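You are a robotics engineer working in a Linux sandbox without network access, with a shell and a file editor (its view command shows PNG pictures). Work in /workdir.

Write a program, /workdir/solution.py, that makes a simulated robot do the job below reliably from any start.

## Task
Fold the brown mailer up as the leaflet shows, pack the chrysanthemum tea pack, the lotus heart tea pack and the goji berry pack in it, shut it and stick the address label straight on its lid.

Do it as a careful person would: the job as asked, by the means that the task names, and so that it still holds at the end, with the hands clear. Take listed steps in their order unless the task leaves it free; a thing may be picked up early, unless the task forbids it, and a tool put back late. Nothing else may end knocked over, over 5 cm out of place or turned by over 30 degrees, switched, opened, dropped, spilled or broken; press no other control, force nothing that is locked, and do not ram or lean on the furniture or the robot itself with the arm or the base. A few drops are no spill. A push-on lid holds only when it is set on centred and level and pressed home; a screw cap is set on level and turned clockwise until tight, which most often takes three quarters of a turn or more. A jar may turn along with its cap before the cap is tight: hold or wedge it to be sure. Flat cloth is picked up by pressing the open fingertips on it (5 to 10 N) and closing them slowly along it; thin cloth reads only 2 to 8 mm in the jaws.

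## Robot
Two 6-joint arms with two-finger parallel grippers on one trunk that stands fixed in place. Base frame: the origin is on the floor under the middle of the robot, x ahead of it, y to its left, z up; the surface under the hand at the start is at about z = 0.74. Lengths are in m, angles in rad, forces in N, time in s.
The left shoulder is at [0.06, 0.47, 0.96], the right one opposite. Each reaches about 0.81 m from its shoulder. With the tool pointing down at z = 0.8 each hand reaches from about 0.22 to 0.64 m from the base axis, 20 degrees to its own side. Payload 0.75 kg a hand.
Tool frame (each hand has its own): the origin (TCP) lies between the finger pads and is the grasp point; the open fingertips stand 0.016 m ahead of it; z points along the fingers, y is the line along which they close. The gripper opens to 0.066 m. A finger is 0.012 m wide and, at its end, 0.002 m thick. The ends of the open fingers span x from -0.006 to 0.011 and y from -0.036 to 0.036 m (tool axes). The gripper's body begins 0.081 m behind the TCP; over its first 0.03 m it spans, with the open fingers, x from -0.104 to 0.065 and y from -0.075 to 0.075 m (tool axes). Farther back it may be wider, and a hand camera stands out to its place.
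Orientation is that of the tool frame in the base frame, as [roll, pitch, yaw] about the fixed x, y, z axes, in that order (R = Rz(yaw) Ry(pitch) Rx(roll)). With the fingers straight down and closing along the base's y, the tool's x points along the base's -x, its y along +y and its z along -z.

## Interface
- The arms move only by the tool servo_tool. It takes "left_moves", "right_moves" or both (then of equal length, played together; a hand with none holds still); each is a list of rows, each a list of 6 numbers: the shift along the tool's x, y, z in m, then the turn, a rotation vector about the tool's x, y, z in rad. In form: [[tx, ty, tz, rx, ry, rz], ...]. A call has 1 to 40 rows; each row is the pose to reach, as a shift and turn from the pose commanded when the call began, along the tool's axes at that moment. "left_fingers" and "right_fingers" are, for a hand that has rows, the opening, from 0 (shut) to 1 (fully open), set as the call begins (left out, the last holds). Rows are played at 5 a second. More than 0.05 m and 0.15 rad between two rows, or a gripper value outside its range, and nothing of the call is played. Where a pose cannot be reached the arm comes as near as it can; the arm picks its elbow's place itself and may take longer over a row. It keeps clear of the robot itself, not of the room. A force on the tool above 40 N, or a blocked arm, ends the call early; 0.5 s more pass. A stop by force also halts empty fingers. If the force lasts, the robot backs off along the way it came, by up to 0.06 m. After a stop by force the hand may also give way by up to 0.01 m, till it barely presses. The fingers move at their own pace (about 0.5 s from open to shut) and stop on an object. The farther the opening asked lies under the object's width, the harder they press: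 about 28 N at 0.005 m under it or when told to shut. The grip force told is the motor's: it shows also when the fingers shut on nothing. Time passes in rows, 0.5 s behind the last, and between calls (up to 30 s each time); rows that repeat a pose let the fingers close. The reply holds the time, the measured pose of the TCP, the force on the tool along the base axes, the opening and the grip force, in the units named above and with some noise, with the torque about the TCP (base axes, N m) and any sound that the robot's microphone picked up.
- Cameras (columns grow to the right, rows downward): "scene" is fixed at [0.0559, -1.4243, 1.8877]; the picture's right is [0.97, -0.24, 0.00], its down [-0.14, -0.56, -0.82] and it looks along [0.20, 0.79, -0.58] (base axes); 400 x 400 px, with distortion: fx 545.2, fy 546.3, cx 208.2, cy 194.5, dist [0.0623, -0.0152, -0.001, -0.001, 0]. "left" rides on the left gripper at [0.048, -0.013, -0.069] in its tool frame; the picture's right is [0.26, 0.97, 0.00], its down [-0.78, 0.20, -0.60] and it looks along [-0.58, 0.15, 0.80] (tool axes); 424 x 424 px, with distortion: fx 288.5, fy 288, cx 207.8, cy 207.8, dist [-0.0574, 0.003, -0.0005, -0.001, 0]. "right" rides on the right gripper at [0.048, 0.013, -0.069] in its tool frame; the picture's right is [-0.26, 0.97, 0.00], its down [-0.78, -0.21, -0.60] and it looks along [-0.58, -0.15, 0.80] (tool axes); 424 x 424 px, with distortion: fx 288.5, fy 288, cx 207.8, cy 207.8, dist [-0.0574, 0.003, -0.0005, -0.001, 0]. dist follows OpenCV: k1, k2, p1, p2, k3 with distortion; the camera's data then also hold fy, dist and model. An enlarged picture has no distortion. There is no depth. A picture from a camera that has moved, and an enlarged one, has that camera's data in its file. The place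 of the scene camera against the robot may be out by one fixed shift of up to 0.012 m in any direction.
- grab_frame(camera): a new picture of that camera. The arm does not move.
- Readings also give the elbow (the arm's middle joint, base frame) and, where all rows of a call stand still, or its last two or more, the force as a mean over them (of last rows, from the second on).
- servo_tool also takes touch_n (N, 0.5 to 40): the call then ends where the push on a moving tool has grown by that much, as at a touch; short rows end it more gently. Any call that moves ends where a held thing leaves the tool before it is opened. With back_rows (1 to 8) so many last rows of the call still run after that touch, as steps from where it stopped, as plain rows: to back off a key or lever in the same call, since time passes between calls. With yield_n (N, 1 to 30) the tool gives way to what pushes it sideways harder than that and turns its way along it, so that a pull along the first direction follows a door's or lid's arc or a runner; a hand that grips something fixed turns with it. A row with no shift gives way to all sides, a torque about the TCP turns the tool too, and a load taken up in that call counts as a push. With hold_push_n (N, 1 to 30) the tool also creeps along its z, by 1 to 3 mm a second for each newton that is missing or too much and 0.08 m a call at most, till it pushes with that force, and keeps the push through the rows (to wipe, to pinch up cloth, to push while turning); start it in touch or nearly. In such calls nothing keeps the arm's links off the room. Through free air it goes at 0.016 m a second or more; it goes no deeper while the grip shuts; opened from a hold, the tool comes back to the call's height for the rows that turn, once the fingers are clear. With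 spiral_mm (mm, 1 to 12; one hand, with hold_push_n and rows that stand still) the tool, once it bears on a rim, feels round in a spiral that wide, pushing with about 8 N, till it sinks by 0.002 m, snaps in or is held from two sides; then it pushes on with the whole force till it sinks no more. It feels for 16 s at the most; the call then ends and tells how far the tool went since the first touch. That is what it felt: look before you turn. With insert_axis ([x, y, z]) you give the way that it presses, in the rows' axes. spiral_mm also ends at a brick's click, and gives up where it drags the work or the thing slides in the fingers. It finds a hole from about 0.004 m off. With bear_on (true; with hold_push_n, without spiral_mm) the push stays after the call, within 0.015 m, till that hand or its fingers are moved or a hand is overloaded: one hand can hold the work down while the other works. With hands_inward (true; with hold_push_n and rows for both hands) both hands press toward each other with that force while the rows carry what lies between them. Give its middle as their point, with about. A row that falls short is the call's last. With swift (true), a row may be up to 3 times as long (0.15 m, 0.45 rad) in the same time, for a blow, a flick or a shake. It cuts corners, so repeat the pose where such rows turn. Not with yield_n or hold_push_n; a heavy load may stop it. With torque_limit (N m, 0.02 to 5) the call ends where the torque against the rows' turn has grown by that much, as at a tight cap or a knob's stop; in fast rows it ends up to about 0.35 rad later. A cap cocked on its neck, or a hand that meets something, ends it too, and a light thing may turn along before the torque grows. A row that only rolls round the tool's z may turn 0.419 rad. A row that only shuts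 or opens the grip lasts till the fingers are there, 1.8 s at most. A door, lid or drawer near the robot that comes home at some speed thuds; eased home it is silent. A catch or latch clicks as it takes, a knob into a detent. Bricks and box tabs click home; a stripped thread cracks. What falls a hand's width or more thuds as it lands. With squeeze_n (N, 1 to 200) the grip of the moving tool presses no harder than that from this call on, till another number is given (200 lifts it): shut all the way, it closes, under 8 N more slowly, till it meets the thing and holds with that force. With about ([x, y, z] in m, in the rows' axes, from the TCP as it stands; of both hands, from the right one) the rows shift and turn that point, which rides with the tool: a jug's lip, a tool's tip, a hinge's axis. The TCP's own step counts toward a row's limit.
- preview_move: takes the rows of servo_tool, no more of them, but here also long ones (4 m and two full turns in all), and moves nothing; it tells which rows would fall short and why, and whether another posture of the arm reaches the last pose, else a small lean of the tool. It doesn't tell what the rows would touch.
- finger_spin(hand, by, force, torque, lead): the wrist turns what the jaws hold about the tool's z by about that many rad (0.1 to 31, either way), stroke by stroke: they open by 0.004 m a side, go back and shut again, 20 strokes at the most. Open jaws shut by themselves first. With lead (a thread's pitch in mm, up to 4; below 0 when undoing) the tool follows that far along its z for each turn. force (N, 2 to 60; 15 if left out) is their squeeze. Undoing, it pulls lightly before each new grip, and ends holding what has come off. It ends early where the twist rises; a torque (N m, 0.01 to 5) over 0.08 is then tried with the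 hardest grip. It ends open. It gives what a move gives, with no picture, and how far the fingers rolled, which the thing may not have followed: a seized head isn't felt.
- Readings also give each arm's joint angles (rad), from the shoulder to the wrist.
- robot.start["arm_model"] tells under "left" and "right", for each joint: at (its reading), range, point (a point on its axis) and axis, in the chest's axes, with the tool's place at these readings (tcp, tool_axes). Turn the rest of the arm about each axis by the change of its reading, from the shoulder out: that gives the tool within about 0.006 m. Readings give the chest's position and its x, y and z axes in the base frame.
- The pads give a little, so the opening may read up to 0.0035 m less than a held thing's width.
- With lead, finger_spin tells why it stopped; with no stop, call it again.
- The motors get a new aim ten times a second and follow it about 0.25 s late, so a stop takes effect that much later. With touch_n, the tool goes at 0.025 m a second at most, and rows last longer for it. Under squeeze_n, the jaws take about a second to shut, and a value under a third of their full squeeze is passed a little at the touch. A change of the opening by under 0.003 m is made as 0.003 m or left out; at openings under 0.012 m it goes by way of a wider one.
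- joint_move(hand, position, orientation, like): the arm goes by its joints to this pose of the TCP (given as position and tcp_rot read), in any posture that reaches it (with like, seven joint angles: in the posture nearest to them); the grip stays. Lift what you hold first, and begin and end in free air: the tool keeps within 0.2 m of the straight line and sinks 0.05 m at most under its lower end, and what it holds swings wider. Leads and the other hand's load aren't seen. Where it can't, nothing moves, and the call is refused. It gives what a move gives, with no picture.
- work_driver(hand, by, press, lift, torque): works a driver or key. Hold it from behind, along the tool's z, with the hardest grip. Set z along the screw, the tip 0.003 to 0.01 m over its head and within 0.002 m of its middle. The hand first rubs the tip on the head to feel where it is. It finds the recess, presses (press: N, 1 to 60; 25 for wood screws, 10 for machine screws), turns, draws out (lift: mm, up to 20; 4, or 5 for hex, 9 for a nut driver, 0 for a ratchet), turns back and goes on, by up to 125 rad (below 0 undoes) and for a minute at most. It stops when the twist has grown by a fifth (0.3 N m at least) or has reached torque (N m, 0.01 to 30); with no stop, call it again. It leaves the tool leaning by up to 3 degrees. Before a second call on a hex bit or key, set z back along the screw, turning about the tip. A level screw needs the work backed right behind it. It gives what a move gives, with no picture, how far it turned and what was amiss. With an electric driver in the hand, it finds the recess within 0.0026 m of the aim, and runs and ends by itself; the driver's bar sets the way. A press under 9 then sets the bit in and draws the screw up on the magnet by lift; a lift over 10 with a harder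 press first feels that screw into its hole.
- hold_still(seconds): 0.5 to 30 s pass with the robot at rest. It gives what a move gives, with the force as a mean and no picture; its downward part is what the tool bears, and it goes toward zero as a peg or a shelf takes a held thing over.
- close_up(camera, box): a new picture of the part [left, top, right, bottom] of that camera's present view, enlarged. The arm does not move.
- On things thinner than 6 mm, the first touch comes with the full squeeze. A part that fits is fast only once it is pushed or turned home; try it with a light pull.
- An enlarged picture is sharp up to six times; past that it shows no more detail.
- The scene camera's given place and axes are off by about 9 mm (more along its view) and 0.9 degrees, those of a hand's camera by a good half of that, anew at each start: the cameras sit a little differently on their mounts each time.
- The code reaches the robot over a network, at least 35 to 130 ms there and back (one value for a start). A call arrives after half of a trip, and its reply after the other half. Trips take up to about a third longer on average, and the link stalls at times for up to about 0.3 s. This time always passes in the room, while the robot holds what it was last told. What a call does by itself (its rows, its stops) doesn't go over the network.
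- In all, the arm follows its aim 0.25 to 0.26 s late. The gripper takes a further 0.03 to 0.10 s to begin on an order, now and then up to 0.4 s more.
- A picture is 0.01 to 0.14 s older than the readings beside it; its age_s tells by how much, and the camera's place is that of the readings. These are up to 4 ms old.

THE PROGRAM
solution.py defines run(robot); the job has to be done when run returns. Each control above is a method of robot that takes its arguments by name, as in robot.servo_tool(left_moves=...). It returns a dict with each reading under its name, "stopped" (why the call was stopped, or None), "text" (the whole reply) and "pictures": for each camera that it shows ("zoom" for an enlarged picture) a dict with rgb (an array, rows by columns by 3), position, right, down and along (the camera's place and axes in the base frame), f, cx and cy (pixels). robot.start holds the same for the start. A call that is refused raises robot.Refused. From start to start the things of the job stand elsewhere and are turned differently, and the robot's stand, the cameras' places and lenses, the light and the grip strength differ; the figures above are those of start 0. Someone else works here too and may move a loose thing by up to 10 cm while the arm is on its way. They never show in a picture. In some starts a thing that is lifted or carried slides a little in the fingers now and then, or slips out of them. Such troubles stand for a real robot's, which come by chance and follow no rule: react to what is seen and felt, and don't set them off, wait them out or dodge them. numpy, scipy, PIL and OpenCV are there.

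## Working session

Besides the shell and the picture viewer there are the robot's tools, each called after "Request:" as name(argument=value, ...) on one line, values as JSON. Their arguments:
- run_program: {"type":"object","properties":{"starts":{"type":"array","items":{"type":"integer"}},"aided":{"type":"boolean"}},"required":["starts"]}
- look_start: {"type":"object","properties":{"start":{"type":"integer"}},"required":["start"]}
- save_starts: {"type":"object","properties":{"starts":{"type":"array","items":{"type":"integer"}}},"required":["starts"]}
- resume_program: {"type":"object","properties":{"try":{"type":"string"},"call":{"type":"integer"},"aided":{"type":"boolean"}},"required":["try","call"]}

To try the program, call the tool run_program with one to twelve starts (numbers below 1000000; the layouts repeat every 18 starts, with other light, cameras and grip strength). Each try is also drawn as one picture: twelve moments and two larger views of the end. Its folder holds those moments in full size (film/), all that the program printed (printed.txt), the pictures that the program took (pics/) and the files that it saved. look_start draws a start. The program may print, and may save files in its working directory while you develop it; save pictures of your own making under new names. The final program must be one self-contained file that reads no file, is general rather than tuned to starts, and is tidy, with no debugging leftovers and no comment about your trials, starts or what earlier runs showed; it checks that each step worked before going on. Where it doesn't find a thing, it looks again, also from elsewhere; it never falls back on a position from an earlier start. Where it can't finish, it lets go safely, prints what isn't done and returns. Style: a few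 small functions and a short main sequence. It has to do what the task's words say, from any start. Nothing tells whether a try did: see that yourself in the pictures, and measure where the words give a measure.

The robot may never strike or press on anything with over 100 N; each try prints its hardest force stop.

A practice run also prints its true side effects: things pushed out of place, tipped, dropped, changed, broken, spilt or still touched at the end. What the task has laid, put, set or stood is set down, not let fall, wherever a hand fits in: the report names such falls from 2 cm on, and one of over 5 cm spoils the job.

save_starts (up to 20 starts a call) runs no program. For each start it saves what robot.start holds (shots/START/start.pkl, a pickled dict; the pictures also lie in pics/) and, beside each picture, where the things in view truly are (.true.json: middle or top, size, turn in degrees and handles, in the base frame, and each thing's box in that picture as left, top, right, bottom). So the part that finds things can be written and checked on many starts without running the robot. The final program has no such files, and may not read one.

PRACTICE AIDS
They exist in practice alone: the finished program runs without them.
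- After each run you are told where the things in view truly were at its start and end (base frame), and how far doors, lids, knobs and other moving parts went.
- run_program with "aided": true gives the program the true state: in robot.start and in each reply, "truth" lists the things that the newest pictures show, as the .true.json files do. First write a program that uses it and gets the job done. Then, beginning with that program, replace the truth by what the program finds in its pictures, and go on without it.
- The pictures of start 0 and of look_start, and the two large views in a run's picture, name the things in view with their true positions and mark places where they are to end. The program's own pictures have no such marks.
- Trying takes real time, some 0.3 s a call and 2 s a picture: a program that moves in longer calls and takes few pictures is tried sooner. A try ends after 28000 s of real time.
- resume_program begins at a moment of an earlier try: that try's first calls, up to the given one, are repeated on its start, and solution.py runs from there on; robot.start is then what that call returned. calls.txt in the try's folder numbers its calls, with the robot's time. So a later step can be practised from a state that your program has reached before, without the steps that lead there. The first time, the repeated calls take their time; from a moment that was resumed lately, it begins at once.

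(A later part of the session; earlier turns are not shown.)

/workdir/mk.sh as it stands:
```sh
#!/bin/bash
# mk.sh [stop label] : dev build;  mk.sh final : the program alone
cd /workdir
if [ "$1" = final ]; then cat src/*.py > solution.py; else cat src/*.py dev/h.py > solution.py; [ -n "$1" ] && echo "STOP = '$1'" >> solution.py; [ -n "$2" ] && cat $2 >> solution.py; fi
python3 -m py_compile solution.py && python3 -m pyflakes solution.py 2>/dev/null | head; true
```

Request:
run_program(starts=[217,218], aided=true)

```text
start 217: the program ran to its end; ended at 1068 s after 653 calls; force stops 0; side effects: none; picture: runs/079_start217/film.png
truly, at the start (base frame, m): brown mailer middle [0.359, 0.017, 0.741], turned -120.0 degrees; chrysanthemum tea pack middle [0.442, 0.427, 0.756], turned -132.0 degrees; brown mailer inside top [0.362, 0.015, 0.743], turned -120.0 degrees; lotus heart tea pack middle [0.504, 0.364, 0.756], turned -139.0 degrees; goji berry pack middle [0.566, 0.302, 0.756], turned -133.0 degrees; address label middle [0.42, -0.42, 0.815], turned -81.0 degrees; brown mailer left front ear middle [0.34, 0.167, 0.741], turned to -0.0 degrees (shut 90.0, open 0.0); brown mailer left inner wall middle [0.459, 0.192, 0.742], turned to -0.0 degrees (shut 90.0, open 0.0); brown mailer left wall top middle [0.441, 0.162, 0.742], turned to -0.0 degrees (shut 90.0, open 0.0); brown mailer left outer wall middle [0.423, 0.13, 0.741], turned to 0.0 degrees (shut 90.0, open 0.0); tea board middle [0.504, 0.364, 0.744], turned -135.0 degrees; brown mailer right outer wall middle [0.294, -0.097, 0.741], turned to 0.0 degrees (shut 90.0, open 0.0); brown mailer right front ear middle [0.22, -0.044, 0.741], turned to -0.0 degrees (shut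 90.0, open 0.0); brown mailer right wall top middle [0.276, -0.128, 0.741], turned to -0.0 degrees (shut 90.0, open 0.0); brown mailer front wall middle [0.279, 0.062, 0.741], turned to 0.0 degrees (shut 90.0, open 0.0); brown mailer right inner wall middle [0.258, -0.159, 0.741], turned to -0.0 degrees (shut 90.0, open 0.0)
truly, at the end (base frame, m): address label middle [0.318, -0.036, 0.806], turned -89.0 degrees; brown mailer left wall top middle [0.314, 0.08, 0.806], turned to 91.9 degrees (shut 90.0, open 0.0); brown mailer right wall top middle [0.321, -0.11, 0.806], turned to 91.8 degrees (shut 90.0, open 0.0); brown mailer left lid wing middle [0.315, 0.072, 0.78], turned to 90.9 degrees (shut 90.0, open 0.0); brown mailer left outer wall middle [0.313, 0.084, 0.774], turned to 89.6 degrees (shut 90.0, open 0.0); brown mailer left inner wall middle [0.314, 0.077, 0.774], turned to 87.4 degrees (shut 90.0, open 0.0); brown mailer right outer wall middle [0.321, -0.113, 0.774], turned to 89.6 degrees (shut 90.0, open 0.0); brown mailer right lid wing middle [0.322, -0.101, 0.78], turned to 90.8 degrees (shut 90.0, open 0.0); brown mailer right inner wall middle [0.321, -0.106, 0.774], turned to 87.6 degrees (shut 90.0, open 0.0); brown mailer lid middle [0.318, -0.015, 0.804], turned to 91.4 degrees (shut 90.0, open 0.0); brown mailer front wall middle [0.258, -0.017, 0.774], turned to 89.4 degrees (shut 90.0, open 0.0); brown mailer tuck flap middle [0.261, -0.017, 0.773], turned to 88.2 degrees (shut 90.0, open 0.0); brown mailer back wall middle [0.376, -0.012, 0.774], turned to 90.9 degrees (shut 90.0, open 0.0); label feeder middle [0.458, -0.409, 0.777], turned -82.0 degrees; tea board middle [0.504, 0.364, 0.744], turned -135.0 degrees
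truly, parts that move: brown mailer left front ear turns from 90 (shut) to 0 (open) degrees: -0 at the start, -22.1 to 157.5 on the way, 89.5 at the end; brown mailer left inner wall turns from 90 (shut) to 0 (open) degrees: -0 at the start, -0 to 109.2 on the way, 87.4 at the end; brown mailer left wall top turns from 90 (shut) to 0 (open) degrees: -0 at the start, -0.4 to 99.2 on the way, 91.9 at the end; brown mailer left outer wall turns from 90 (shut) to 0 (open) degrees: 0 at the start, -0.2 to 90.4 on the way, 89.6 at the end; brown mailer right outer wall turns from 90 (shut) to 0 (open) degrees: 0 at the start, 0 to 90.4 on the way, 89.6 at the end; brown mailer right front ear turns from 90 (shut) to 0 (open) degrees: -0 at the start, -22.1 to 155.4 on the way, 89.5 at the end; brown mailer right wall top turns from 90 (shut) to 0 (open) degrees: -0 at the start, -0.1 to 99.5 on the way, 91.8 at the end; brown mailer front wall turns from 90 (shut) to 0 (open) degrees: 0 at the start, 0 to 144.5 on the way, 89.4 at the end

start 218: the program ran to its end; ended at 1081 s after 646 calls; force stops 0; side effects: none; picture: runs/079_start218/film.png
truly, at the start (base frame, m): brown mailer middle [0.311, -0.026, 0.741], turned -106.0 degrees; chrysanthemum tea pack middle [0.526, 0.383, 0.756], turned 103.0 degrees; brown mailer inside top [0.315, -0.027, 0.743], turned -106.0 degrees; lotus heart tea pack middle [0.44, 0.367, 0.756], turned 96.0 degrees; goji berry pack middle [0.353, 0.352, 0.756], turned 102.0 degrees; address label middle [0.331, -0.409, 0.815], turned -109.0 degrees; brown mailer back wall middle [0.4, -0.05, 0.741], turned to -0.0 degrees (shut 90.0, open 0.0); tea board middle [0.44, 0.367, 0.744], turned 100.0 degrees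; brown mailer right back ear middle [0.366, -0.167, 0.741], turned to 0.0 degrees (shut 90.0, open 0.0); brown mailer right outer wall middle [0.276, -0.152, 0.741], turned to 0.0 degrees (shut 90.0, open 0.0); brown mailer lid middle [0.486, -0.074, 0.741], turned to -0.0 degrees (shut 90.0, open 0.0); brown mailer front wall middle [0.223, -0.001, 0.741], turned to 0.0 degrees (shut 90.0, open 0.0); brown mailer left back ear middle [0.431, 0.067, 0.741], turned to 0.0 degrees (shut 90.0, open 0.0); brown mailer left outer wall middle [0.346, 0.101, 0.741], turned to 0.0 degrees (shut 90.0, open 0.0); brown mailer right wall top middle [0.267, -0.186, 0.741], turned to -0.0 degrees (shut 90.0, open 0.0); brown mailer right lid wing middle [0.457, -0.181, 0.741], turned to 0.0 degrees (shut 90.0, open 0.0)
truly, at the end (base frame, m): address label middle [0.329, -0.032, 0.806], turned -92.0 degrees; brown mailer right wall top middle [0.324, -0.109, 0.806], turned to 90.6 degrees (shut 90.0, open 0.0); brown mailer left wall top middle [0.329, 0.082, 0.806], turned to 91.6 degrees (shut 90.0, open 0.0); brown mailer right outer wall middle [0.324, -0.112, 0.774], turned to 89.6 degrees (shut 90.0, open 0.0); brown mailer right lid wing middle [0.326, -0.1, 0.78], turned to 91.9 degrees (shut 90.0, open 0.0); brown mailer right inner wall middle [0.324, -0.105, 0.774], turned to 88.8 degrees (shut 90.0, open 0.0); brown mailer left outer wall middle [0.329, 0.085, 0.774], turned to 89.6 degrees (shut 90.0, open 0.0); brown mailer left lid wing middle [0.33, 0.073, 0.78], turned to 92.3 degrees (shut 90.0, open 0.0); brown mailer left inner wall middle [0.329, 0.078, 0.774], turned to 87.7 degrees (shut 90.0, open 0.0); brown mailer lid middle [0.327, -0.013, 0.804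], turned to 91.5 degrees (shut 90.0, open 0.0); brown mailer front wall middle [0.267, -0.012, 0.774], turned to 89.4 degrees (shut 90.0, open 0.0); brown mailer back wall middle [0.385, -0.015, 0.774], turned to 90.8 degrees (shut 90.0, open 0.0); label feeder middle [0.37, -0.418, 0.777], turned -110.0 degrees; tea board middle [0.44, 0.367, 0.744], turned 100.0 degrees
truly, parts that move: brown mailer back wall turns from 90 (shut) to 0 (open) degrees: -0 at the start, -0 to 154.5 on the way, 90.8 at the end; brown mailer right back ear turns from 90 (shut) to 0 (open) degrees: 0 at the start, -48.2 to 163.8 on the way, 89.5 at the end; brown mailer right outer wall turns from 90 (shut) to 0 (open) degrees: 0 at the start, 0 to 90.4 on the way, 89.6 at the end; brown mailer lid turns from 90 (shut) to 0 (open) degrees: -0 at the start, -2.5 to 91.5 on the way, 91.5 at the end; brown mailer front wall turns from 90 (shut) to 0 (open) degrees: 0 at the start, 0 to 147 on the way, 89.4 at the end; brown mailer left back ear turns from 90 (shut) to 0 (open) degrees: 0 at the start, -48.2 to 158.4 on the way, 89.5 at the end; brown mailer left outer wall turns from 90 (shut) to 0 (open) degrees: 0 at the start, -0.2 to 90.4 on the way, 89.6 at the end; brown mailer right wall top turns from 90 (shut) to 0 (open) degrees: -0 at the start, -0.1 to 99 on the way, 90.6 at the end
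```

```bash
cd /workdir; ./odd.sh 079; wc -l src/*.py; cat src/f_main.py
```

```text
== 217  chry[2 -54 3]z11 lotu[5 54 175]z11 goji[4 -1 179]z11  c0.38 seen [-2 2 -2] true [-1 0 -1]z66
   .lift the lid @44 (+8)  #47 q0.32 mv[0 1 0] err[0 1 0] F8 #63 q0.26 mv[10 4 -4] err[0 1 -1] F17 #79 q0.27 mv[1 0 0] err[0 2 -1] F17 #86 q0.28 mv[0 -2 0] err[-1 0 -1] F19 prise held #99 q0.27 mv[-1 1 0] err[-1 1 -1] back=0/0 F22 prise held #112 q0.24 mv[0 0 0] err[-1 1 0] back=39/40 F23
== 218  chry[7 -51 -178]z11 lotu[0 55 -4]z11 goji[-0 2 -0]z11  c0.53 seen [1 2 0] true [2 1 -0]z66
  385 src/a_motion.py
  101 src/b_model.py
  264 src/c_track.py
  217 src/d_find.py
  634 src/e_fold.py
  239 src/f_main.py
 1840 total


# ---------------------------------------------------------------- packs and label

def level(height, x, y):
    return shifted(on_table(x, y), height / 1000 * UP)


def views_over(arm, places):
    """Pictures straight down from over these places on the arm's own side."""
    views = []
    for x, y, z in places:
        arm.fly(arm.at(on_table(0, 0), [x, y, z], 0.25, 0, 180), opening=FULL_OPENING)
        arm.rig.wait(0.5)
        views.append(View(arm))
    return views


def survey_packs(rig, names):
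    """The frames on the tops of these packs."""
    views = []
    for places in ([(380, 310, 230), (380, 490, 230)], [(300, 250, 200), (300, 560, 200), (450, 400, 200)]):
        views += views_over(rig.left, places)
        packs = {name: find_pack(views, name, level(BOARD_HEIGHT + PACK_HEIGHT, 0.45, 0.4), 270) for name in names}
        if all(top is not None for top in packs.values()):
            return packs
    raise Trouble('not all tea packs were found')


def survey_label(rig):
    """The frame of the label on its feeder."""
    views = []
    for places in ([(330, 290, 240), (330, 430, 240)], [(260, 230, 220), (260, 500, 220), (420, 380, 220)]):
        views += views_over(rig.right, places)
        label = find_label(views, level(FEEDER_HEIGHT, 0.36, -0.36), 200)
        if label is not None:
            label = find_label(views_over(rig.right, [(1000 * label[0, 3] - 10, -1000 * label[1, 3], 150)]), label, 20)
        if label is not None:
            return label
    raise Trouble('the label was not found')


def free_lane(packs, label):
    """The least and the greatest y at which the squared blank clears the label feeder and the tea board."""
    board = np.vstack([apply(top, outline_points([(-77, -50), (-77, 50), (77, 50), (77, -50)], 10)[0]) for top in packs.values()])
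    feeder = apply(label, [[u, v, 0] for u in (-0.011, 0.1) for v in (-0.06, 0.06)])
    return feeder[:, 1].max() + 0.237, min(y - np.interp(x, [0.43, 0.45], [0.237, 0.15]) for x, y, _ in board)


def over_pack(frame, u, v, z, lean=0.22):
    """The hand over a pack that lies along u, a little off its middle so that it clears the upright lid."""
    return tool_at(frame, [u - 11, v, z], [lean, 0, -1], U)


def pick_pack(arm, name, top):
    """Takes a pack from above. It is looked at again on the way down, as it may be moved meanwhile."""
    for _ in range(6):
        top = max((top, top @ pose(turn(UP, np.pi))), key=lambda top: min(arm.ease_of(over_pack(top, 0, 0, z)) for z in (-10, 75)))
        arm.fly(over_pack(top, 0, 0, 75), opening=FULL_OPENING, squeeze_n=200)
        for z in (None, 18):
            if z:
                arm.go(over_pack(top, 0, 0, z))
                arm.trim()
            arm.rig.wait(0.5)
            seen, top = top, find_pack([View(arm)], name, top, 25 if z else 110)
            if top is None or norm(top[:3, 3] - seen[:3, 3]) > (0.004 if z else 0.012) or abs(yaw_of(inv(seen) @ top)) > (5 if z else 20):
                break
        else:
            arm.go(over_pack(top, 0, 0, -12))
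            arm.grip(0, 6, squeeze_n=9)
            if 39 < arm.opening() < 50:
                arm.holding = True
                return arm.go(over_pack(top, 0, 0, 0), over_pack(top, 0, 0, 85))
            arm.grip(FULL_OPENING, squeeze_n=200)
        arm.go(over_pack(seen, 0, 0, 75))
        top = survey_packs(arm.rig, [name])[name] if top is None else top
    raise Trouble(f'the {name} pack could not be gripped')


def place_pack(box, arm, v, floor):
    """Carries the pack in front of the wing into the box and sets it down at this height."""
    def hand(u, z, v=v):
        return over_pack(box.place, u, v, z)

    arm.fly(hand(-55, 105, 230))
    arm.go(hand(-55, 100), hand(0, 85), hand(1, floor + 30))
    arm.trim()
    arm.go(hand(1, floor + 7), step=0.008)
    arm.holding = False
    arm.grip(49, squeeze_n=200)
    arm.go(hand(1, 70), hand(-10, 115))


def spread_packs(box, arm):
    """Opens the jaws between the first two packs: wide enough for the third, and leaving room for the wings beside them."""
    def hand(u, z):
        return over_pack(box.place, u, 0, z, 0.1)

    arm.go(hand(-5, 80), hand(10, 35), opening=0)
    arm.trim()
    arm.go(hand(10, 9))
    for opening in (30, 45):
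        arm.grip(opening, 1)
    arm.go(hand(10, 70), over_pack(box.place, -10, 0, 115))


def packs_in_box(box, names):
    """Looks down into the box, and leaves it in front of the wing. Gives the v (mm) of each of these packs that lies there."""
    arm = box.rig.left
    in_front = over_pack(box.place, -55, 1000 * apply(inv(box.place), arm.goal()[:3, 3])[1], 130)
    arm.go(in_front, over_pack(box.place, -45, 25, 130), opening=FULL_OPENING, squeeze_n=200)
    box.look(arm.other)
    views = [View(arm)]
    arm.go(over_pack(box.place, -45, -25, 130))
    box.sight(arm)
    views.append(View(arm))
    arm.go(over_pack(box.place, -55, 40, 125), over_pack(box.place, -55, 230, 120))
    tops = {name: find_pack(views, name, box.place @ pose(origin=(CARD + PACK_HEIGHT / 1000) * UP), 65) for name in names}
    return {name: 1000 * (inv(box.place) @ top)[1, 3] for name, top in tops.items() if top is not None}


def pack_teas(box, packs):
    """Lays the packs side by side in the box; one whose place is taken goes on top."""
    arm, lying = box.rig.left, {}
    box.park()
    arm.fly(over_pack(box.place, -55, 230, 120))
    for name, v in zip(packs, (-31, 31, 0)):
        def put(attempt):
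            taken = any(abs(other - v) < 46 for other in lying.values())
            pick_pack(arm, name, survey_packs(box.rig, [name])[name] if attempt else packs[name])
            place_pack(box, arm, v, 3 + PACK_HEIGHT * taken)
            if v > 0 and not taken:
                spread_packs(box, arm)

        def packed():
            lying.update(packs_in_box(box, [*lying, name]))
            return name in lying

        achieve(box, f'pack the {name} pack', put, packed, 4)


def label_grip(frame, u, v, z, dip):
    """The right hand pinching the label from its side, with the fingertips on a place of the label's frame."""
    return tool_at(frame, [u, v, z], heading(90, dip), heading(180))


def take_label(rig):
    """Comes down with the jaws astride the edge of the label's free end, pinches it and lifts it off."""
    arm, label = rig.right, survey_label(rig)
    arm.fly(label_grip(label, -36, -25, 110, 52), opening=42)
    arm.go(label_grip(label, -36, -25, 30, 52))
    arm.trim()
    arm.go(label_grip(label, -36, -25, 2, 52), label_grip(label, -36, -8, 3, 25))
    arm.trim()
    arm.grip(0, 4, squeeze_n=200)
    arm.go(label_grip(label, -33, -8, 20, 25), label_grip(label, -20, -8, 80, 25), step=0.008)


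def lay_label(box):
    """Sets the label's far end on the lid, holds it there with the left hand, draws the right out and presses it on."""
    presser, arm = box.rig.arms
    goal, grip = box.place @ LABEL_ON_LID, label_grip(np.eye(4), -36, -8, 0, 0)

    def held(place, pitch, roll):
        axes = turn(V, radians(pitch)) @ turn(U, -radians(roll))
        return goal @ pose(axes, np.array(place) / 1000 - axes @ [-0.036, -0.008, 0])

    def dab(u):
        presser.touch_down(presser.at(goal, [u, 0, 1], 0, 0.5, -90), 9)

    presser.fly(presser.at(goal, [20, 20, 115], 0.25, 0.3, 200))
    arm.go(held([-25, -100, 84], 0, 10) @ grip, held([-30, -8, 64], 0, 5) @ grip)
    for place, pitch in (([-30, -8, 48], 0), ([-29, -8, 46], 14)):
        arm.go(held(place, pitch, 5) @ grip)
        arm.trim()
        box.rig.wait(0.5)
        expected = arm.actual() @ inv(grip) @ pose(turn(V, radians(5)), [0, 0, -0.003])
        label = find_loose_label([View(presser)], expected, 15)
        if label is None:
            raise Trouble('the label is not in the hand')
        grip = inv(label) @ expected @ grip
    presser.fly(presser.at(goal, [30, 30, 75], 0, 0.5, -90), opening=0)
    arm.go(held([-31, -8, 40], 19, 7) @ grip, held([-31, -8, 30], 19, 7) @ grip, step=0.005)
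    dab(31)
    arm.go(held([-33, -8, 20], 12, 15) @ grip, step=0.005)
    arm.grip(8)
    arm.go(*[held(place, 12, 18) @ grip for place in ([-43, -9, 19], [-55, -14, 19], [-55, -40, 18], [-45, -80, 36])], step=0.005)
    arm.rise(0.06)
    for u in (37, 18, 6, -6, -18, -28, -37):
        presser.rise(0.014)
        dab(u)
    presser.rise(0.06)


def stick_label(box):
    def stick(_):
        take_label(box.rig)
        lay_label(box)

    def stuck():
        box.park()
        label = find_loose_label(box.views(box.rig.arms, False), box.place @ LABEL_ON_LID, 25)
        return label is not None and abs(yaw_of(inv(box.place) @ label)) < 10

    achieve(box, 'stick the label on', stick, stuck)


# ---------------------------------------------------------------- the job

def fold_mailer(box, low, high):
    """Folds the walls and wings up. low and high bound the y at which the flat blank may lie."""
    left, right = box.rig.arms
    y = max(low + 0.018, min(-0.015, high - 0.02))
    lift_lid(box, y)
    fold_front(box, right, 0.338, y)
    fold_back(box, right, 0.33 - 0.3 * max(0, y), y)
    move_blank(box, 0.33 - 0.06 * y, y)
    fold_side(box, left)
    unclamp(box, right)
    carry_box(box, left, np.clip(low + 0.085, -0.005, 0.165))
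    fold_side(box, right)
    carry_box(box, left, max(-0.005, low + 0.014))
    unclamp(box, left)
    fold_wings(box)


def run(robot):
    rig = Rig(robot)
    left_to_do = ['fold the mailer', 'pack the teas', 'shut the lid', 'stick the label on']
    try:
        box = calibrate(rig)
        packs = survey_packs(rig, PACKS)
        lane = free_lane(packs, survey_label(rig))
        for step in (lambda: fold_mailer(box, *lane), lambda: pack_teas(box, packs), lambda: shut(box), lambda: stick_label(box)):
            step()
            left_to_do.pop(0)
    except Trouble as trouble:
        back_off(rig)
        print(f'Stopped: {trouble}. Not done: {", ".join(left_to_do)}.')
```

```bash
cd /workdir; cat src/a_motion.py
```

```text
"""Folds the mailer, packs the three tea packs, shuts the lid and sticks the label on it.

Poses are 4 x 4 matrices in the base frame, in m. Points on the mailer and on other things are given in mm in the
thing's own frame: u from the front wall toward the lid, v to the left, z up. Angles of creases are in degrees.
"""
import contextlib
import copy
import itertools

import cv2
import numpy as np
from numpy import degrees, radians
from numpy.linalg import inv, norm
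from scipy.spatial.transform import Rotation

TABLE = 0.74
U, V, UP = np.eye(3)
NO_PUSH = np.zeros(3)
TIP = np.array([0.003, 0, 0.0155])
FULL_OPENING = 66


class Trouble(Exception):
    """A move or a step did not go as planned."""


# ---------------------------------------------------------------- geometry

def turn(axis, angle):
    return cv2.Rodrigues(np.asarray(axis, float) * angle)[0]


def pose(axes=np.eye(3), origin=(0, 0, 0)):
    matrix = np.eye(4)
    matrix[:3, :3], matrix[:3, 3] = axes, origin
    return matrix


def from_twist(twist):
    return pose(turn(twist[3:], 1), twist[:3])


def to_twist(matrix):
    return np.r_[matrix[:3, 3], Rotation.from_matrix(matrix[:3, :3]).as_rotvec()]


def apply(matrix, points):
    return np.asarray(points) @ matrix[:3, :3].T + matrix[:3, 3]


def unit(vector):
    return np.asarray(vector, float) / norm(vector)


def shifted(matrix, shift):
    return pose(origin=shift) @ matrix


def on_table(x, y, yaw=0):
    return pose(turn(UP, radians(yaw)), [x, y, TABLE])


def yaw_of(matrix):
    return degrees(np.arctan2(matrix[1, 0], matrix[0, 0]))


def heading(azimuth, dip=0):
    azimuth, dip = radians([azimuth, dip])
    return np.array([np.cos(azimuth) * np.cos(dip), np.sin(azimuth) * np.cos(dip), -np.sin(dip)])


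def tool_axes(along, across):
    """Tool axes with z along the given way and x as near as can be to across."""
    z = unit(along)
    x = unit(across - z * np.dot(across, z))
    return np.column_stack([x, np.cross(z, x), z])


def tool_at(frame, place, along, across, point=TIP):
    """The tool pose that puts a point of the tool on a place (mm) of a frame."""
    axes = tool_axes(along, across)
    return frame @ pose(axes, np.array(place) / 1000 - axes @ point)


def between(start, end, step=0.025, angle=0.12, count=1):
    """At least count evenly spaced poses after start, up to end."""
    rotation, shift = to_twist(inv(start) @ end)[3:], end[:3, 3] - start[:3, 3]
    count = int(np.ceil(max(count, norm(shift) / step, norm(rotation) / angle)))
    return [pose(start[:3, :3] @ turn(rotation, t), start[:3, 3] + shift * t) for t in np.arange(1, count + 1) / count]


# ---------------------------------------------------------------- arms

JOINT_RANGE = np.array([[-3.054, -1.815, 0.035, -3.054, -1.8326, -3.054], [3.054, 1.2217, 3.1067, 3.054, 2.199, 3.054]])
JOINT_STIFFNESS = np.array([160, 260, 400, 70, 110, 20])
UPPER_ARM, FOREARM, HAND = np.array([0.0595, 0, 0.3]), 0.3, 0.1998


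class Arm:
    """One arm: its kinematics, a model of its soft joints, and moves given as true poses of the tool.

    A goal is a pose, or a pair of a pose and the force (N, base axes) with which the fingertip is to push there.
    """

    def __init__(self, rig, name, side):
        self.rig, self.name, self.side = rig, name, side
        self.shoulder = np.array([0.06, side * 0.47, 0.96])
        self.offsets, self.bias = np.zeros(6), np.zeros(6)
        axes = [[0.256 * side, -0.7758, -0.5767], [0.9667, 0.2055 * side, 0.1525 * side], [0, -0.5966, 0.8026]]
        self.mount = pose(Rotation.from_matrix(axes).as_matrix(), [0.0478, -0.0127 * side, -0.0696])
        self.holding = False
        self.settle()

    def chain(self, q):
        """The tool's pose, the elbow and the wrist at these joint angles."""
        upper = turn(UP, -self.side * q[0]) @ turn(V, q[1])
        fore = upper @ turn(V, q[2])
        axes = fore @ turn(UP, -self.side * q[3]) @ turn(V, q[4]) @ turn(UP, -self.side * q[5])
        elbow = self.shoulder + upper @ UPPER_ARM
        wrist = elbow + FOREARM * fore[:, 2]
        return pose(axes, wrist + HAND * axes[:, 2]), elbow, wrist

    def forward(self, q):
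        return self.chain(q)[0]

    def inverse(self, goal, near=None):
        """Joint angles for a tool pose: those nearest to near, or else with the wrist bent the usual way."""
        wrist = goal[:3, 3] - HAND * goal[:3, 2] - self.shoulder
        upper, crook = norm(UPPER_ARM), np.arctan2(UPPER_ARM[0], UPPER_ARM[2])
        cosine = (wrist @ wrist - upper ** 2 - FOREARM ** 2) / (2 * upper * FOREARM)
        if abs(cosine) > 1:
            raise Trouble(f'out of the {self.name} arm\'s reach')
        waist, bend = np.arctan2(wrist[1], wrist[0]), np.arccos(cosine)
        rise = np.arctan2(norm(wrist[:2]), wrist[2]) - np.arctan2(FOREARM * np.sin(bend), upper + FOREARM * cosine)
        rest = (turn(UP, waist) @ turn(V, rise + bend)).T @ goal[:3, :3]
        signs = np.array([-self.side, 1, 1, -self.side, 1, -self.side])
        both = [signs * [waist, rise - crook, bend + crook, np.arctan2(k * rest[1, 2], k * rest[0, 2]),
                         k * np.arccos(np.clip(rest[2, 2], -1, 1)), np.arctan2(k * rest[2, 1], -k * rest[2, 0])]
                for k in (1, -1)]
        if near is None:
            return both[0]
        return min((near + (q - near + np.pi) % (2 * np.pi) - np.pi for q in both), key=lambda q: abs(q - near).sum())

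    def room(self, q):
        """How far (rad) these joint angles are from the nearest end of a joint's range."""
        return min((q - self.offsets - JOINT_RANGE[0]).min(), (JOINT_RANGE[1] - q + self.offsets).min())

    def ease_of(self, goal):
        """How far (rad) a pose is from the joints' ends and from a straight wrist; below 0 if out of reach."""
        try:
            q = self.inverse(goal)
        except Trouble:
            return -1
        return min(self.room(q), q[4])

    def jacobian(self, q):
        tip = apply(self.forward(q), TIP)
        return np.array([apply(self.forward(q + 1e-6 * step), TIP) - tip for step in np.eye(6)]).T / 1e-6

    def slack(self, q):
        """By how much (rad) each joint trails its command through friction, and by how much it sags."""
        tool, elbow, wrist = self.chain(q)
        masses = 0.6 * elbow + 0.375 * (elbow + wrist) + 0.9 * (wrist + 0.1 * tool[:3, 2]) - 2.25 * self.shoulder
        load = 9.81 * masses @ turn(UP, -self.side * q[0])[:, 0]
        return np.array([2.5, 7 + 1.6 * load, 7, 2.5, 3.5, 2.5]) / 1000, np.array([0, 4.5 + 2.4 * load, 5.5, -2.3, 0, 0]) / 1000

    def reading(self, what):
        return np.array(self.rig.reply[f'{self.name}_{what}'])

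    def read_pose(self):
        return pose(Rotation.from_euler('xyz', self.reading('tcp_rot')).as_matrix(), self.reading('position'))

    def joints(self):
        """The joint angles as read, refined by the finer reading of the tool's pose."""
        coarse = np.delete(self.reading('joint angles'), 2)
        try:
            fine = self.inverse(self.read_pose(), coarse)
        except Trouble:
            return coarse
        return fine if abs(fine - coarse).max() < 0.02 else coarse

    def actual(self):
        return self.forward(self.joints() + self.offsets)

    def goal(self):
        return self.forward(self.aim + self.offsets)

    def miss(self):
        return apply(self.goal(), TIP) - apply(self.actual(), TIP)

    def opening(self):
        return 1000 * float(self.reading('width'))

    def at(self, frame, place, lean_u, lean_v, azimuth, point=TIP):
        """The tool on a place with its body leaning by these slopes; all is mirrored for the right arm."""
        mirror = np.array([1, self.side, 1])
        return tool_at(frame, place * mirror, [-lean_u, -lean_v, -1] * mirror, heading(azimuth) * mirror, point * mirror)

    def way_in(self, frame, vector):
        """A direction given in a frame, mirrored for the right arm, in base axes."""
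        return frame[:3, :3] @ (vector * np.array([1, self.side, 1]))

    def settle(self):
        """Makes the commanded pose equal to the pose as read, so that later rows start from a known pose."""
        position, angles = self.reading('position').round(4), self.reading('tcp_rot').round(3)
        self.command = pose(Rotation.from_euler('xyz', angles).as_matrix(), position)
        self.aim = self.joints() + self.slack(self.joints())[1]
        self.way, self.push, self.settled = np.zeros(6), NO_PUSH, False
        with contextlib.suppress(Trouble):
            self.rig.call('joint_move', hand=self.name, position=position.tolist(), orientation=angles.tolist())
            self.settled = True

    def commands(self, path):
        """For each pair of joint angles and push: the pose to command, and the arm's state once it is there."""
        aim, way, push, rows = self.aim, self.way, self.push, []
        for q, force in path:
            give = self.jacobian(q).T / JOINT_STIFFNESS[:, None]
            q = q - self.offsets
            way = np.clip(way + (q - aim + 0.15 * give @ (force - push)) / 0.003, -1, 1)
            aim, push = q, force
            friction, sag = self.slack(q)
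            rows.append((self.forward(q + give @ push + friction * way - sag + self.bias), aim, way, push))
        return rows

    def reaching(self, goal, near=None):
        """Joint angles for a pose. If it lies too far out, the tool leans toward the shoulder about its tip."""
        tip = apply(goal, TIP)
        axis = unit(np.cross(goal[:3, 2], tip - self.shoulder))
        for lean in np.arange(0, 0.3, 0.01):
            axes = turn(axis, lean) @ goal[:3, :3]
            with contextlib.suppress(Trouble):
                q = self.inverse(pose(axes, tip - axes @ TIP), near)
                if q[1] - self.offsets[1] < JOINT_RANGE[1, 1] - 0.05 and q[2] > 0.3:
                    return q
        raise Trouble(f'out of the {self.name} arm\'s reach')

    def checked(self, q):
        """The joint angles with the wrist's roll kept a little inside its range, if they are within reach."""
        roll = np.clip(q[5], JOINT_RANGE[0, 5] + 0.05, JOINT_RANGE[1, 5] - 0.05)
        if abs(roll - q[5]) > 0.4 or self.room(np.r_[q[:5], 0]) < 0:
            raise Trouble(f'beyond a joint\'s range in the {self.name} arm')
        return np.r_[q[:5], roll]

    def line(self, goals, step=0.025):
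        """The path that runs straight through the goals."""
        start, q, push, path = self.goal(), self.aim + self.offsets, self.push, []
        for goal in goals:
            end, force = goal if isinstance(goal, tuple) else (goal, NO_PUSH)
            poses = between(start, end, step, count=max(1, norm(force - push) / 6))
            for i, middle in enumerate(poses, 1):
                q = self.checked(self.reaching(middle, q))
                path.append((q, push + (force - push) * i / len(poses)))
            start, push = end, force
        return path

    def swing(self, goals):
        """The path on which the joints turn evenly from goal to goal."""
        start, path, shares = self.aim + self.offsets, [], np.linspace(0, 1, 41)
        for goal in goals:
            end = self.reaching(goal)
            end = self.checked(np.r_[end[:5], (end[5] + 3) % (2 * np.pi) - 3])
            poses = [self.forward(start + (end - start) * t) for t in shares]
            steps = np.array([to_twist(inv(a) @ b) for a, b in zip(poses, poses[1:])])
            rows = np.r_[0, np.maximum(norm(steps[:, :3], axis=1) / 0.04, norm(steps[:, 3:], axis=1) / 0.135).cumsum()]
            marks = np.linspace(0, rows[-1], int(rows[-1]) + 2)[1:]
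            path += [(start + (end - start) * t, NO_PUSH) for t in np.interp(marks, rows, shares)]
            start = end
        return path

    def go(self, *goals, step=0.025, **options):
        self.rig.go({self: goals}, step, **options)

    def fly(self, *goals, **options):
        self.rig.fly({self: goals}, **options)

    def grip(self, opening, rows=3, **options):
        self.go(*[(self.goal(), self.push)] * rows, opening=opening, **options)

    def take_card(self):
        self.grip(0, 4, squeeze_n=200)
        if not 0.9 < self.opening() < 5:
            raise Trouble('the jaws did not shut on the card')

    def learn(self, gain):
        error = np.clip(self.aim - self.joints() - 0.002 * self.way, -0.01, 0.01)
        self.bias = np.clip(self.bias + gain * error, -0.012, 0.012)

    def trim(self):
        """In free air, takes out what is left between the goal and the place reached."""
        for _ in range(2):
            if norm(self.miss()) < 0.002:
                return
            error = self.aim - self.joints()
            self.learn(0.7 * (self.way * np.sign(error) > 0.9))
            self.way = np.where(abs(error) > 0.003, np.sign(error), self.way)
            self.go((self.goal(), self.push))

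    def rise(self, height=0.1):
        self.go(shifted(self.goal(), 0.008 * UP), shifted(self.goal(), height * UP))

    def bear(self, force):
        """Presses down until the force reads as asked, or as hard as the arm will so near the robot's body."""
        for _ in range(6):
            short, goal, push = force - self.reading('ft_force')[2], self.goal(), self.push
            if abs(short) < 3:
                return
            try:
                self.go((goal, push - np.clip(0.7 * short, -8, 10) * UP))
            except Trouble:
                return self.go((goal, push))

    def touch_down(self, goal, force):
        """Comes down on the surface at the goal and presses on it."""
        self.go(shifted(goal, 0.012 * UP))
        self.go(shifted(goal, 0.002 * UP), (shifted(goal, 0.002 * UP), -min(6, force / 2) * UP), step=0.006)
        self.bear(force)

    def crease(self, normal, rounds=8):
        """Keeps the fingertip on its goal against a crease that slowly gives, with 27 N at most."""
        for _ in range(rounds):
            more = min(np.clip(800 * self.miss() @ normal, -4, 4), 27 + self.reading('ft_force') @ normal)
            self.go((self.goal(), self.push + more * normal))


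class Rig:
    """The robot with its two arms."""

    def __init__(self, robot):
        self.robot, self.reply, self.clicks = robot, robot.start, 0
        self.arms = self.left, self.right = Arm(self, 'left', 1), Arm(self, 'right', -1)
        self.left.other, self.right.other = self.right, self.left

    def call(self, name, **arguments):
        try:
            reply = getattr(self.robot, name)(**arguments)
        except self.robot.Refused as refusal:
            raise Trouble(f'{name} was refused: {refusal}') from None
        if 'left_position' in reply:
            self.reply = reply
        self.clicks += str(reply.get('heard')).count('click')
        return reply

    def wait(self, seconds):
        self.call('hold_still', seconds=seconds)

    def go(self, goals, step=0.025, **options):
        self.play({arm: arm.line(poses, step) for arm, poses in goals.items()}, **options)

    def fly(self, goals, **options):
        for arm in goals:
            if not arm.settled or norm(arm.miss()) > 0.02:
                arm.settle()
        paths = {arm: arm.swing(poses) for arm, poses in goals.items()}
        self.play(paths, **options)
        for arm, path in paths.items():
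            arm.learn(0.3 * (abs(path[-1][0] - path[-3:][0][0]) > 0.01))

    def play(self, paths, opening=None, **options):
        """Plays the arms' paths together; the opening (mm) is set as they begin."""
        length = max(map(len, paths.values()))
        plans = {arm: arm.commands(path + path[-1:] * (length - len(path))) for arm, path in paths.items()}
        if opening is not None:
            options.update({f'{arm.name}_fingers': min(1, opening / FULL_OPENING) for arm in paths})
        rows, last = [], {arm: arm.command for arm in paths}
        for i in range(length):
            count = max(len(between(last[arm], plans[arm][i][0], 0.048, 0.145)) for arm in paths)
            parts = [between(last[arm], plans[arm][i][0], 1, 4, count) for arm in paths]
            rows += [(i, dict(zip(paths, poses))) for poses in zip(*parts)]
            last = rows[-1][1]
        for first in range(0, len(rows), 40):
            part = rows[first:first + 40]
            moves = {f'{arm.name}_moves': [to_twist(inv(arm.command) @ row[arm]).tolist() for _, row in part] for arm in paths}
            reply = self.call('servo_tool', **moves, **options)
            for arm in paths:
                arm.command = part[-1][1][arm]
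                _, arm.aim, arm.way, arm.push = plans[arm][part[-1][0]]
            stop = reply['stopped'] or ('out of reach' in reply['text'] and 'a pose was out of reach')
            if stop:
                harmless = 'left the tool' in stop and not any(arm.holding for arm in paths)
                for arm in paths if harmless else self.arms:
                    arm.settle()
                if not harmless:
                    raise Trouble(stop)
                done = part[min(int(stop.split('row ')[1].split()[0]), len(part)) - 1][0]
                return self.play({arm: path[min(done, len(path) - 1):] for arm, path in paths.items()}, **options)
```

```bash
cd /workdir; rm -rf /tmp/src079; cp -r src /tmp/src079; ./mk.sh final; grep -n "open(\|pickle\|truth\|print(" solution.py; wc -l solution.py; md5sum solution.py
```

```text
992:            print(f'{what}: {trouble}')
1840:        print(f'Stopped: {trouble}. Not done: {", ".join(left_to_do)}.')
1840 solution.py
b30501ef9981778acd312d024cd5cc9c  solution.py
```

Request:
run_program(starts=[300,301,302,303,304,305,306,307,308,309,310,311], aided=false)

```text
start 300: the program ran to its end; ended at 1035 s after 620 calls; force stops 0; side effects: none; picture: runs/080_start300/film.png
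truly, at the start (base frame, m): brown mailer middle [0.289, 0.011, 0.741], turned -76.0 degrees; chrysanthemum tea pack middle [0.418, 0.436, 0.756], turned -174.0 degrees; brown mailer inside top [0.292, 0.012, 0.743], turned -76.0 degrees; lotus heart tea pack middle [0.423, 0.348, 0.756], turned 179.0 degrees; goji berry pack middle [0.428, 0.26, 0.756], turned -175.0 degrees; address label middle [0.339, -0.48, 0.815], turned -81.0 degrees; tea board middle [0.423, 0.348, 0.744], turned -177.0 degrees; brown mailer right outer wall middle [0.321, -0.116, 0.741], turned to 0.0 degrees (shut 90.0, open 0.0); brown mailer right front ear middle [0.231, -0.129, 0.741], turned to -0.0 degrees (shut 90.0, open 0.0); brown mailer front wall middle [0.2, -0.012, 0.741], turned to -0.0 degrees (shut 90.0, open 0.0); brown mailer right wall top middle [0.33, -0.151, 0.741], turned to -0.0 degrees (shut 90.0, open 0.0); brown mailer right back ear middle [0.406, -0.084, 0.741], turned to 0.0 degrees (shut 90.0, open 0.0); brown mailer right inner wall middle [0.338, -0.185, 0.741], turned to -0.0 degrees (shut 90.0, open 0.0); brown mailer back wall middle [0.377, 0.033, 0.741], turned to -0.0 degrees (shut 90.0, open 0.0); brown mailer left lid wing middle [0.438, 0.163, 0.741], turned to 0.0 degrees (shut 90.0, open 0.0); brown mailer left front ear middle [0.171, 0.106, 0.741], turned to -0.0 degrees (shut 90.0, open 0.0)
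truly, at the end (base frame, m): address label middle [0.319, -0.028, 0.806], turned -91.0 degrees; brown mailer left wall top middle [0.321, 0.088, 0.806], turned to 90.9 degrees (shut 90.0, open 0.0); brown mailer right wall top middle [0.321, -0.103, 0.806], turned to 91.1 degrees (shut 90.0, open 0.0); brown mailer left lid wing middle [0.322, 0.079, 0.78], turned to 90.9 degrees (shut 90.0, open 0.0); brown mailer left outer wall middle [0.321, 0.091, 0.774], turned to 89.6 degrees (shut 90.0, open 0.0); brown mailer right outer wall middle [0.321, -0.106, 0.774], turned to 89.6 degrees (shut 90.0, open 0.0); brown mailer right lid wing middle [0.322, -0.094, 0.78], turned to 91.3 degrees (shut 90.0, open 0.0); brown mailer left inner wall middle [0.321, 0.084, 0.774], turned to 88.5 degrees (shut 90.0, open 0.0); brown mailer right inner wall middle [0.321, -0.099, 0.774], turned to 88.2 degrees (shut 90.0, open 0.0); brown mailer lid middle [0.322, -0.008, 0.804], turned to 91.5 degrees (shut 90.0, open 0.0); brown mailer front wall middle [0.262, -0.007, 0.774], turned to 89.4 degrees (shut 90.0, open 0.0); brown mailer back wall middle [0.38, -0.008, 0.774], turned to 90.8 degrees (shut 90.0, open 0.0); tea board middle [0.423, 0.348, 0.744], turned -177.0 degrees; label feeder middle [0.379, -0.467, 0.777], turned -82.0 degrees
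truly, parts that move: brown mailer right outer wall turns from 90 (shut) to 0 (open) degrees: 0 at the start, 0 to 90.4 on the way, 89.6 at the end; brown mailer right front ear turns from 90 (shut) to 0 (open) degrees: -0 at the start, -27.4 to 152.9 on the way, 89.5 at the end; brown mailer front wall turns from 90 (shut) to 0 (open) degrees: -0 at the start, -0 to 146.5 on the way, 89.4 at the end; brown mailer right wall top turns from 90 (shut) to 0 (open) degrees: -0 at the start, -0.1 to 99.3 on the way, 91.1 at the end; brown mailer right back ear turns from 90 (shut) to 0 (open) degrees: 0 at the start, -34.8 to 162.9 on the way, 89.5 at the end; brown mailer right inner wall turns from 90 (shut) to 0 (open) degrees: -0 at the start, -0 to 106.7 on the way, 88.2 at the end; brown mailer back wall turns from 90 (shut) to 0 (open) degrees: -0 at the start, -0 to 150.4 on the way, 90.8 at the end; brown mailer left lid wing turns from 90 (shut) to 0 (open) degrees: 0 at the start, -0.1 to 156.7 on the way, 90.9 at the end

start 301: the program ran to its end; ended at 1009 s after 602 calls; force stops 0; side effects: none; picture: runs/080_start301/film.png
truly, at the start (base frame, m): brown mailer middle [0.325, -0.066, 0.741], turned -99.0 degrees; chrysanthemum tea pack middle [0.461, 0.272, 0.756], turned -2.0 degrees; brown mailer inside top [0.329, -0.067, 0.743], turned -99.0 degrees; lotus heart tea pack middle [0.469, 0.359, 0.756], turned -9.0 degrees; goji berry pack middle [0.477, 0.447, 0.756], turned -3.0 degrees; address label middle [0.31, -0.412, 0.815], turned -70.0 degrees; brown mailer front wall middle [0.235, -0.051, 0.741], turned to 0.0 degrees (shut 90.0, open 0.0); brown mailer left inner wall middle [0.358, 0.133, 0.742],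 turned to -0.0 degrees (shut 90.0, open 0.0); brown mailer left front ear middle [0.256, 0.068, 0.741], turned to -0.0 degrees (shut 90.0, open 0.0); brown mailer left outer wall middle [0.347, 0.063, 0.741], turned to 0.0 degrees (shut 90.0, open 0.0); brown mailer back wall middle [0.415, -0.082, 0.741], turned to -0.0 degrees (shut 90.0, open 0.0); brown mailer left wall top middle [0.353, 0.098, 0.742], turned to -0.0 degrees (shut 90.0, open 0.0); brown mailer right front ear middle [0.216, -0.171, 0.741], turned to -0.0 degrees (shut 90.0, open 0.0); brown mailer right outer wall middle [0.303, -0.196, 0.741], turned to 0.0 degrees (shut 90.0, open 0.0); brown mailer left back ear middle [0.434, 0.038, 0.741], turned to 0.0 degrees (shut 90.0, open 0.0); brown mailer right wall top middle [0.298, -0.231, 0.741], turned to -0.0 degrees (shut 90.0, open 0.0)
truly, at the end (base frame, m): address label middle [0.325, -0.021, 0.806], turned -89.0 degrees; brown mailer right wall top middle [0.327, -0.096, 0.806], turned to 91.0 degrees (shut 90.0, open 0.0); brown mailer left wall top middle [0.321, 0.094, 0.806], turned to 90.9 degrees (shut 90.0, open 0.0); brown mailer right outer wall middle [0.327, -0.099, 0.774], turned to 89.6 degrees (shut 90.0, open 0.0); brown mailer right lid wing middle [0.328, -0.087, 0.78], turned to 91.7 degrees (shut 90.0, open 0.0); brown mailer left outer wall middle [0.321, 0.098, 0.774], turned to 89.6 degrees (shut 90.0, open 0.0); brown mailer left lid wing middle [0.323, 0.085, 0.78], turned to 92.0 degrees (shut 90.0, open 0.0); brown mailer right inner wall middle [0.327, -0.092, 0.774], turned to 88.4 degrees (shut 90.0, open 0.0); brown mailer left inner wall middle [0.322, 0.09, 0.774], turned to 88.4 degrees (shut 90.0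, open 0.0); brown mailer lid middle [0.325, -0.001, 0.804], turned to 91.5 degrees (shut 90.0, open 0.0); brown mailer front wall middle [0.265, -0.003, 0.774], turned to 89.4 degrees (shut 90.0, open 0.0); brown mailer tuck flap middle [0.268, -0.003, 0.773], turned to 88.1 degrees (shut 90.0, open 0.0); brown mailer back wall middle [0.383, 0.001, 0.774], turned to 90.8 degrees (shut 90.0, open 0.0); label feeder middle [0.346, -0.395, 0.777], turned -72.0 degrees; tea board middle [0.469, 0.36, 0.744], turned -5.0 degrees
truly, parts that move: brown mailer front wall turns from 90 (shut) to 0 (open) degrees: 0 at the start, 0 to 146.5 on the way, 89.4 at the end; brown mailer left inner wall turns from 90 (shut) to 0 (open) degrees: -0 at the start, -0 to 109.1 on the way, 88.4 at the end; brown mailer left front ear turns from 90 (shut) to 0 (open) degrees: -0 at the start, -27.5 to 155.7 on the way, 89.5 at the end; brown mailer left outer wall turns from 90 (shut) to 0 (open) degrees: 0 at the start, -0.2 to 90.4 on the way, 89.6 at the end; brown mailer back wall turns from 90 (shut) to 0 (open) degrees: -0 at the start, -0 to 151.7 on the way, 90.8 at the end; brown mailer left wall top turns from 90 (shut) to 0 (open) degrees: -0 at the start, -0.4 to 99.3 on the way, 90.9 at the end; brown mailer right front ear turns from 90 (shut) to 0 (open) degrees: -0 at the start, -27.5 to 154.7 on the way, 89.5 at the end; brown mailer right outer wall turns from 90 (shut) to 0 (open) degrees: 0 at the start, 0 to 90.4 on the way, 89.6 at the end

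start 302: the program ran to its end; ended at 1123 s after 684 calls; force stops 0; side effects: none; picture: runs/080_start302/film.png
truly, at the start (base frame, m): brown mailer middle [0.298, -0.014, 0.741], turned -102.0 degrees; chrysanthemum tea pack middle [0.44, 0.478, 0.756], turned -162.0 degrees; brown mailer inside top [0.302, -0.015, 0.743], turned -102.0 degrees; lotus heart tea pack middle [0.463, 0.393, 0.756], turned -169.0 degrees; goji berry pack middle [0.486, 0.308, 0.756], turned -163.0 degrees; address label middle [0.322, -0.411, 0.815], turned -72.0 degrees; tea board middle [0.463, 0.393, 0.744], turned -165.0 degrees; brown mailer left inner wall middle [0.341, 0.184, 0.742], turned to -0.0 degrees (shut 90.0, open 0.0); brown mailer left wall top middle [0.334, 0.149, 0.742], turned to -0.0 degrees (shut 90.0, open 0.0); brown mailer front wall middle [0.209, 0.006, 0.741], turned to 0.0 degrees (shut 90.0, open 0.0); brown mailer back wall middle [0.388, -0.033, 0.741], turned to -0.0 degrees (shut 90.0, open 0.0); brown mailer left outer wall middle [0.326, 0.114, 0.741], turned to 0.0 degrees (shut 90.0, open 0.0); brown mailer right outer wall middle [0.27, -0.142, 0.741], turned to 0.0 degrees (shut 90.0, open 0.0); brown mailer left front ear middle [0.236, 0.124, 0.741], turned to -0.0 degrees (shut 90.0, open 0.0); brown mailer right front ear middle [0.184, -0.113, 0.741], turned to -0.0 degrees (shut 90.0, open 0.0); brown mailer right back ear middle [0.36, -0.151, 0.741], turned to 0.0 degrees (shut 90.0, open 0.0)
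truly, at the end (base frame, m): address label middle [0.328, -0.028, 0.806], turned -77.0 degrees; brown mailer left wall top middle [0.31, 0.095, 0.806], turned to 91.0 degrees (shut 90.0, open 0.0); brown mailer right wall top middle [0.33, -0.094, 0.806], turned to 91.1 degrees (shut 90.0, open 0.0); brown mailer right front ear middle [0.297, -0.097, 0.773], turned to 89.5 degrees (shut 90.0, open 0.0); brown mailer left outer wall middle [0.309, 0.099, 0.774], turned to 89.6 degrees (shut 90.0, open 0.0); brown mailer left lid wing middle [0.312, 0.087, 0.78], turned to 91.8 degrees (shut 90.0, open 0.0); brown mailer left inner wall middle [0.31, 0.092, 0.774], turned to 88.4 degrees (shut 90.0, open 0.0); brown mailer right lid wing middle [0.33, -0.085, 0.78], turned to 92.1 degrees (shut 90.0, open 0.0); brown mailer right outer wall middle [0.331, -0.097, 0.774], turned to 89.6 degrees (shut 90.0, open 0.0); brown mailer right inner wall middle [0.33, -0.09, 0.774], turned to 88.2 degrees (shut 90.0, open 0.0); brown mailer front wall middle [0.261, -0.006, 0.774], turned to 89.4 degrees (shut 90.0, open 0.0); brown mailer lid middle [0.321, 0.001, 0.804], turned to 91.5 degrees (shut 90.0, open 0.0); brown mailer back wall middle [0.378, 0.007, 0.774], turned to 90.8 degrees (shut 90.0, open 0.0); label feeder middle [0.36, -0.392, 0.777], turned -70.0 degrees; tea board middle [0.463, 0.393, 0.744], turned -165.0 degrees
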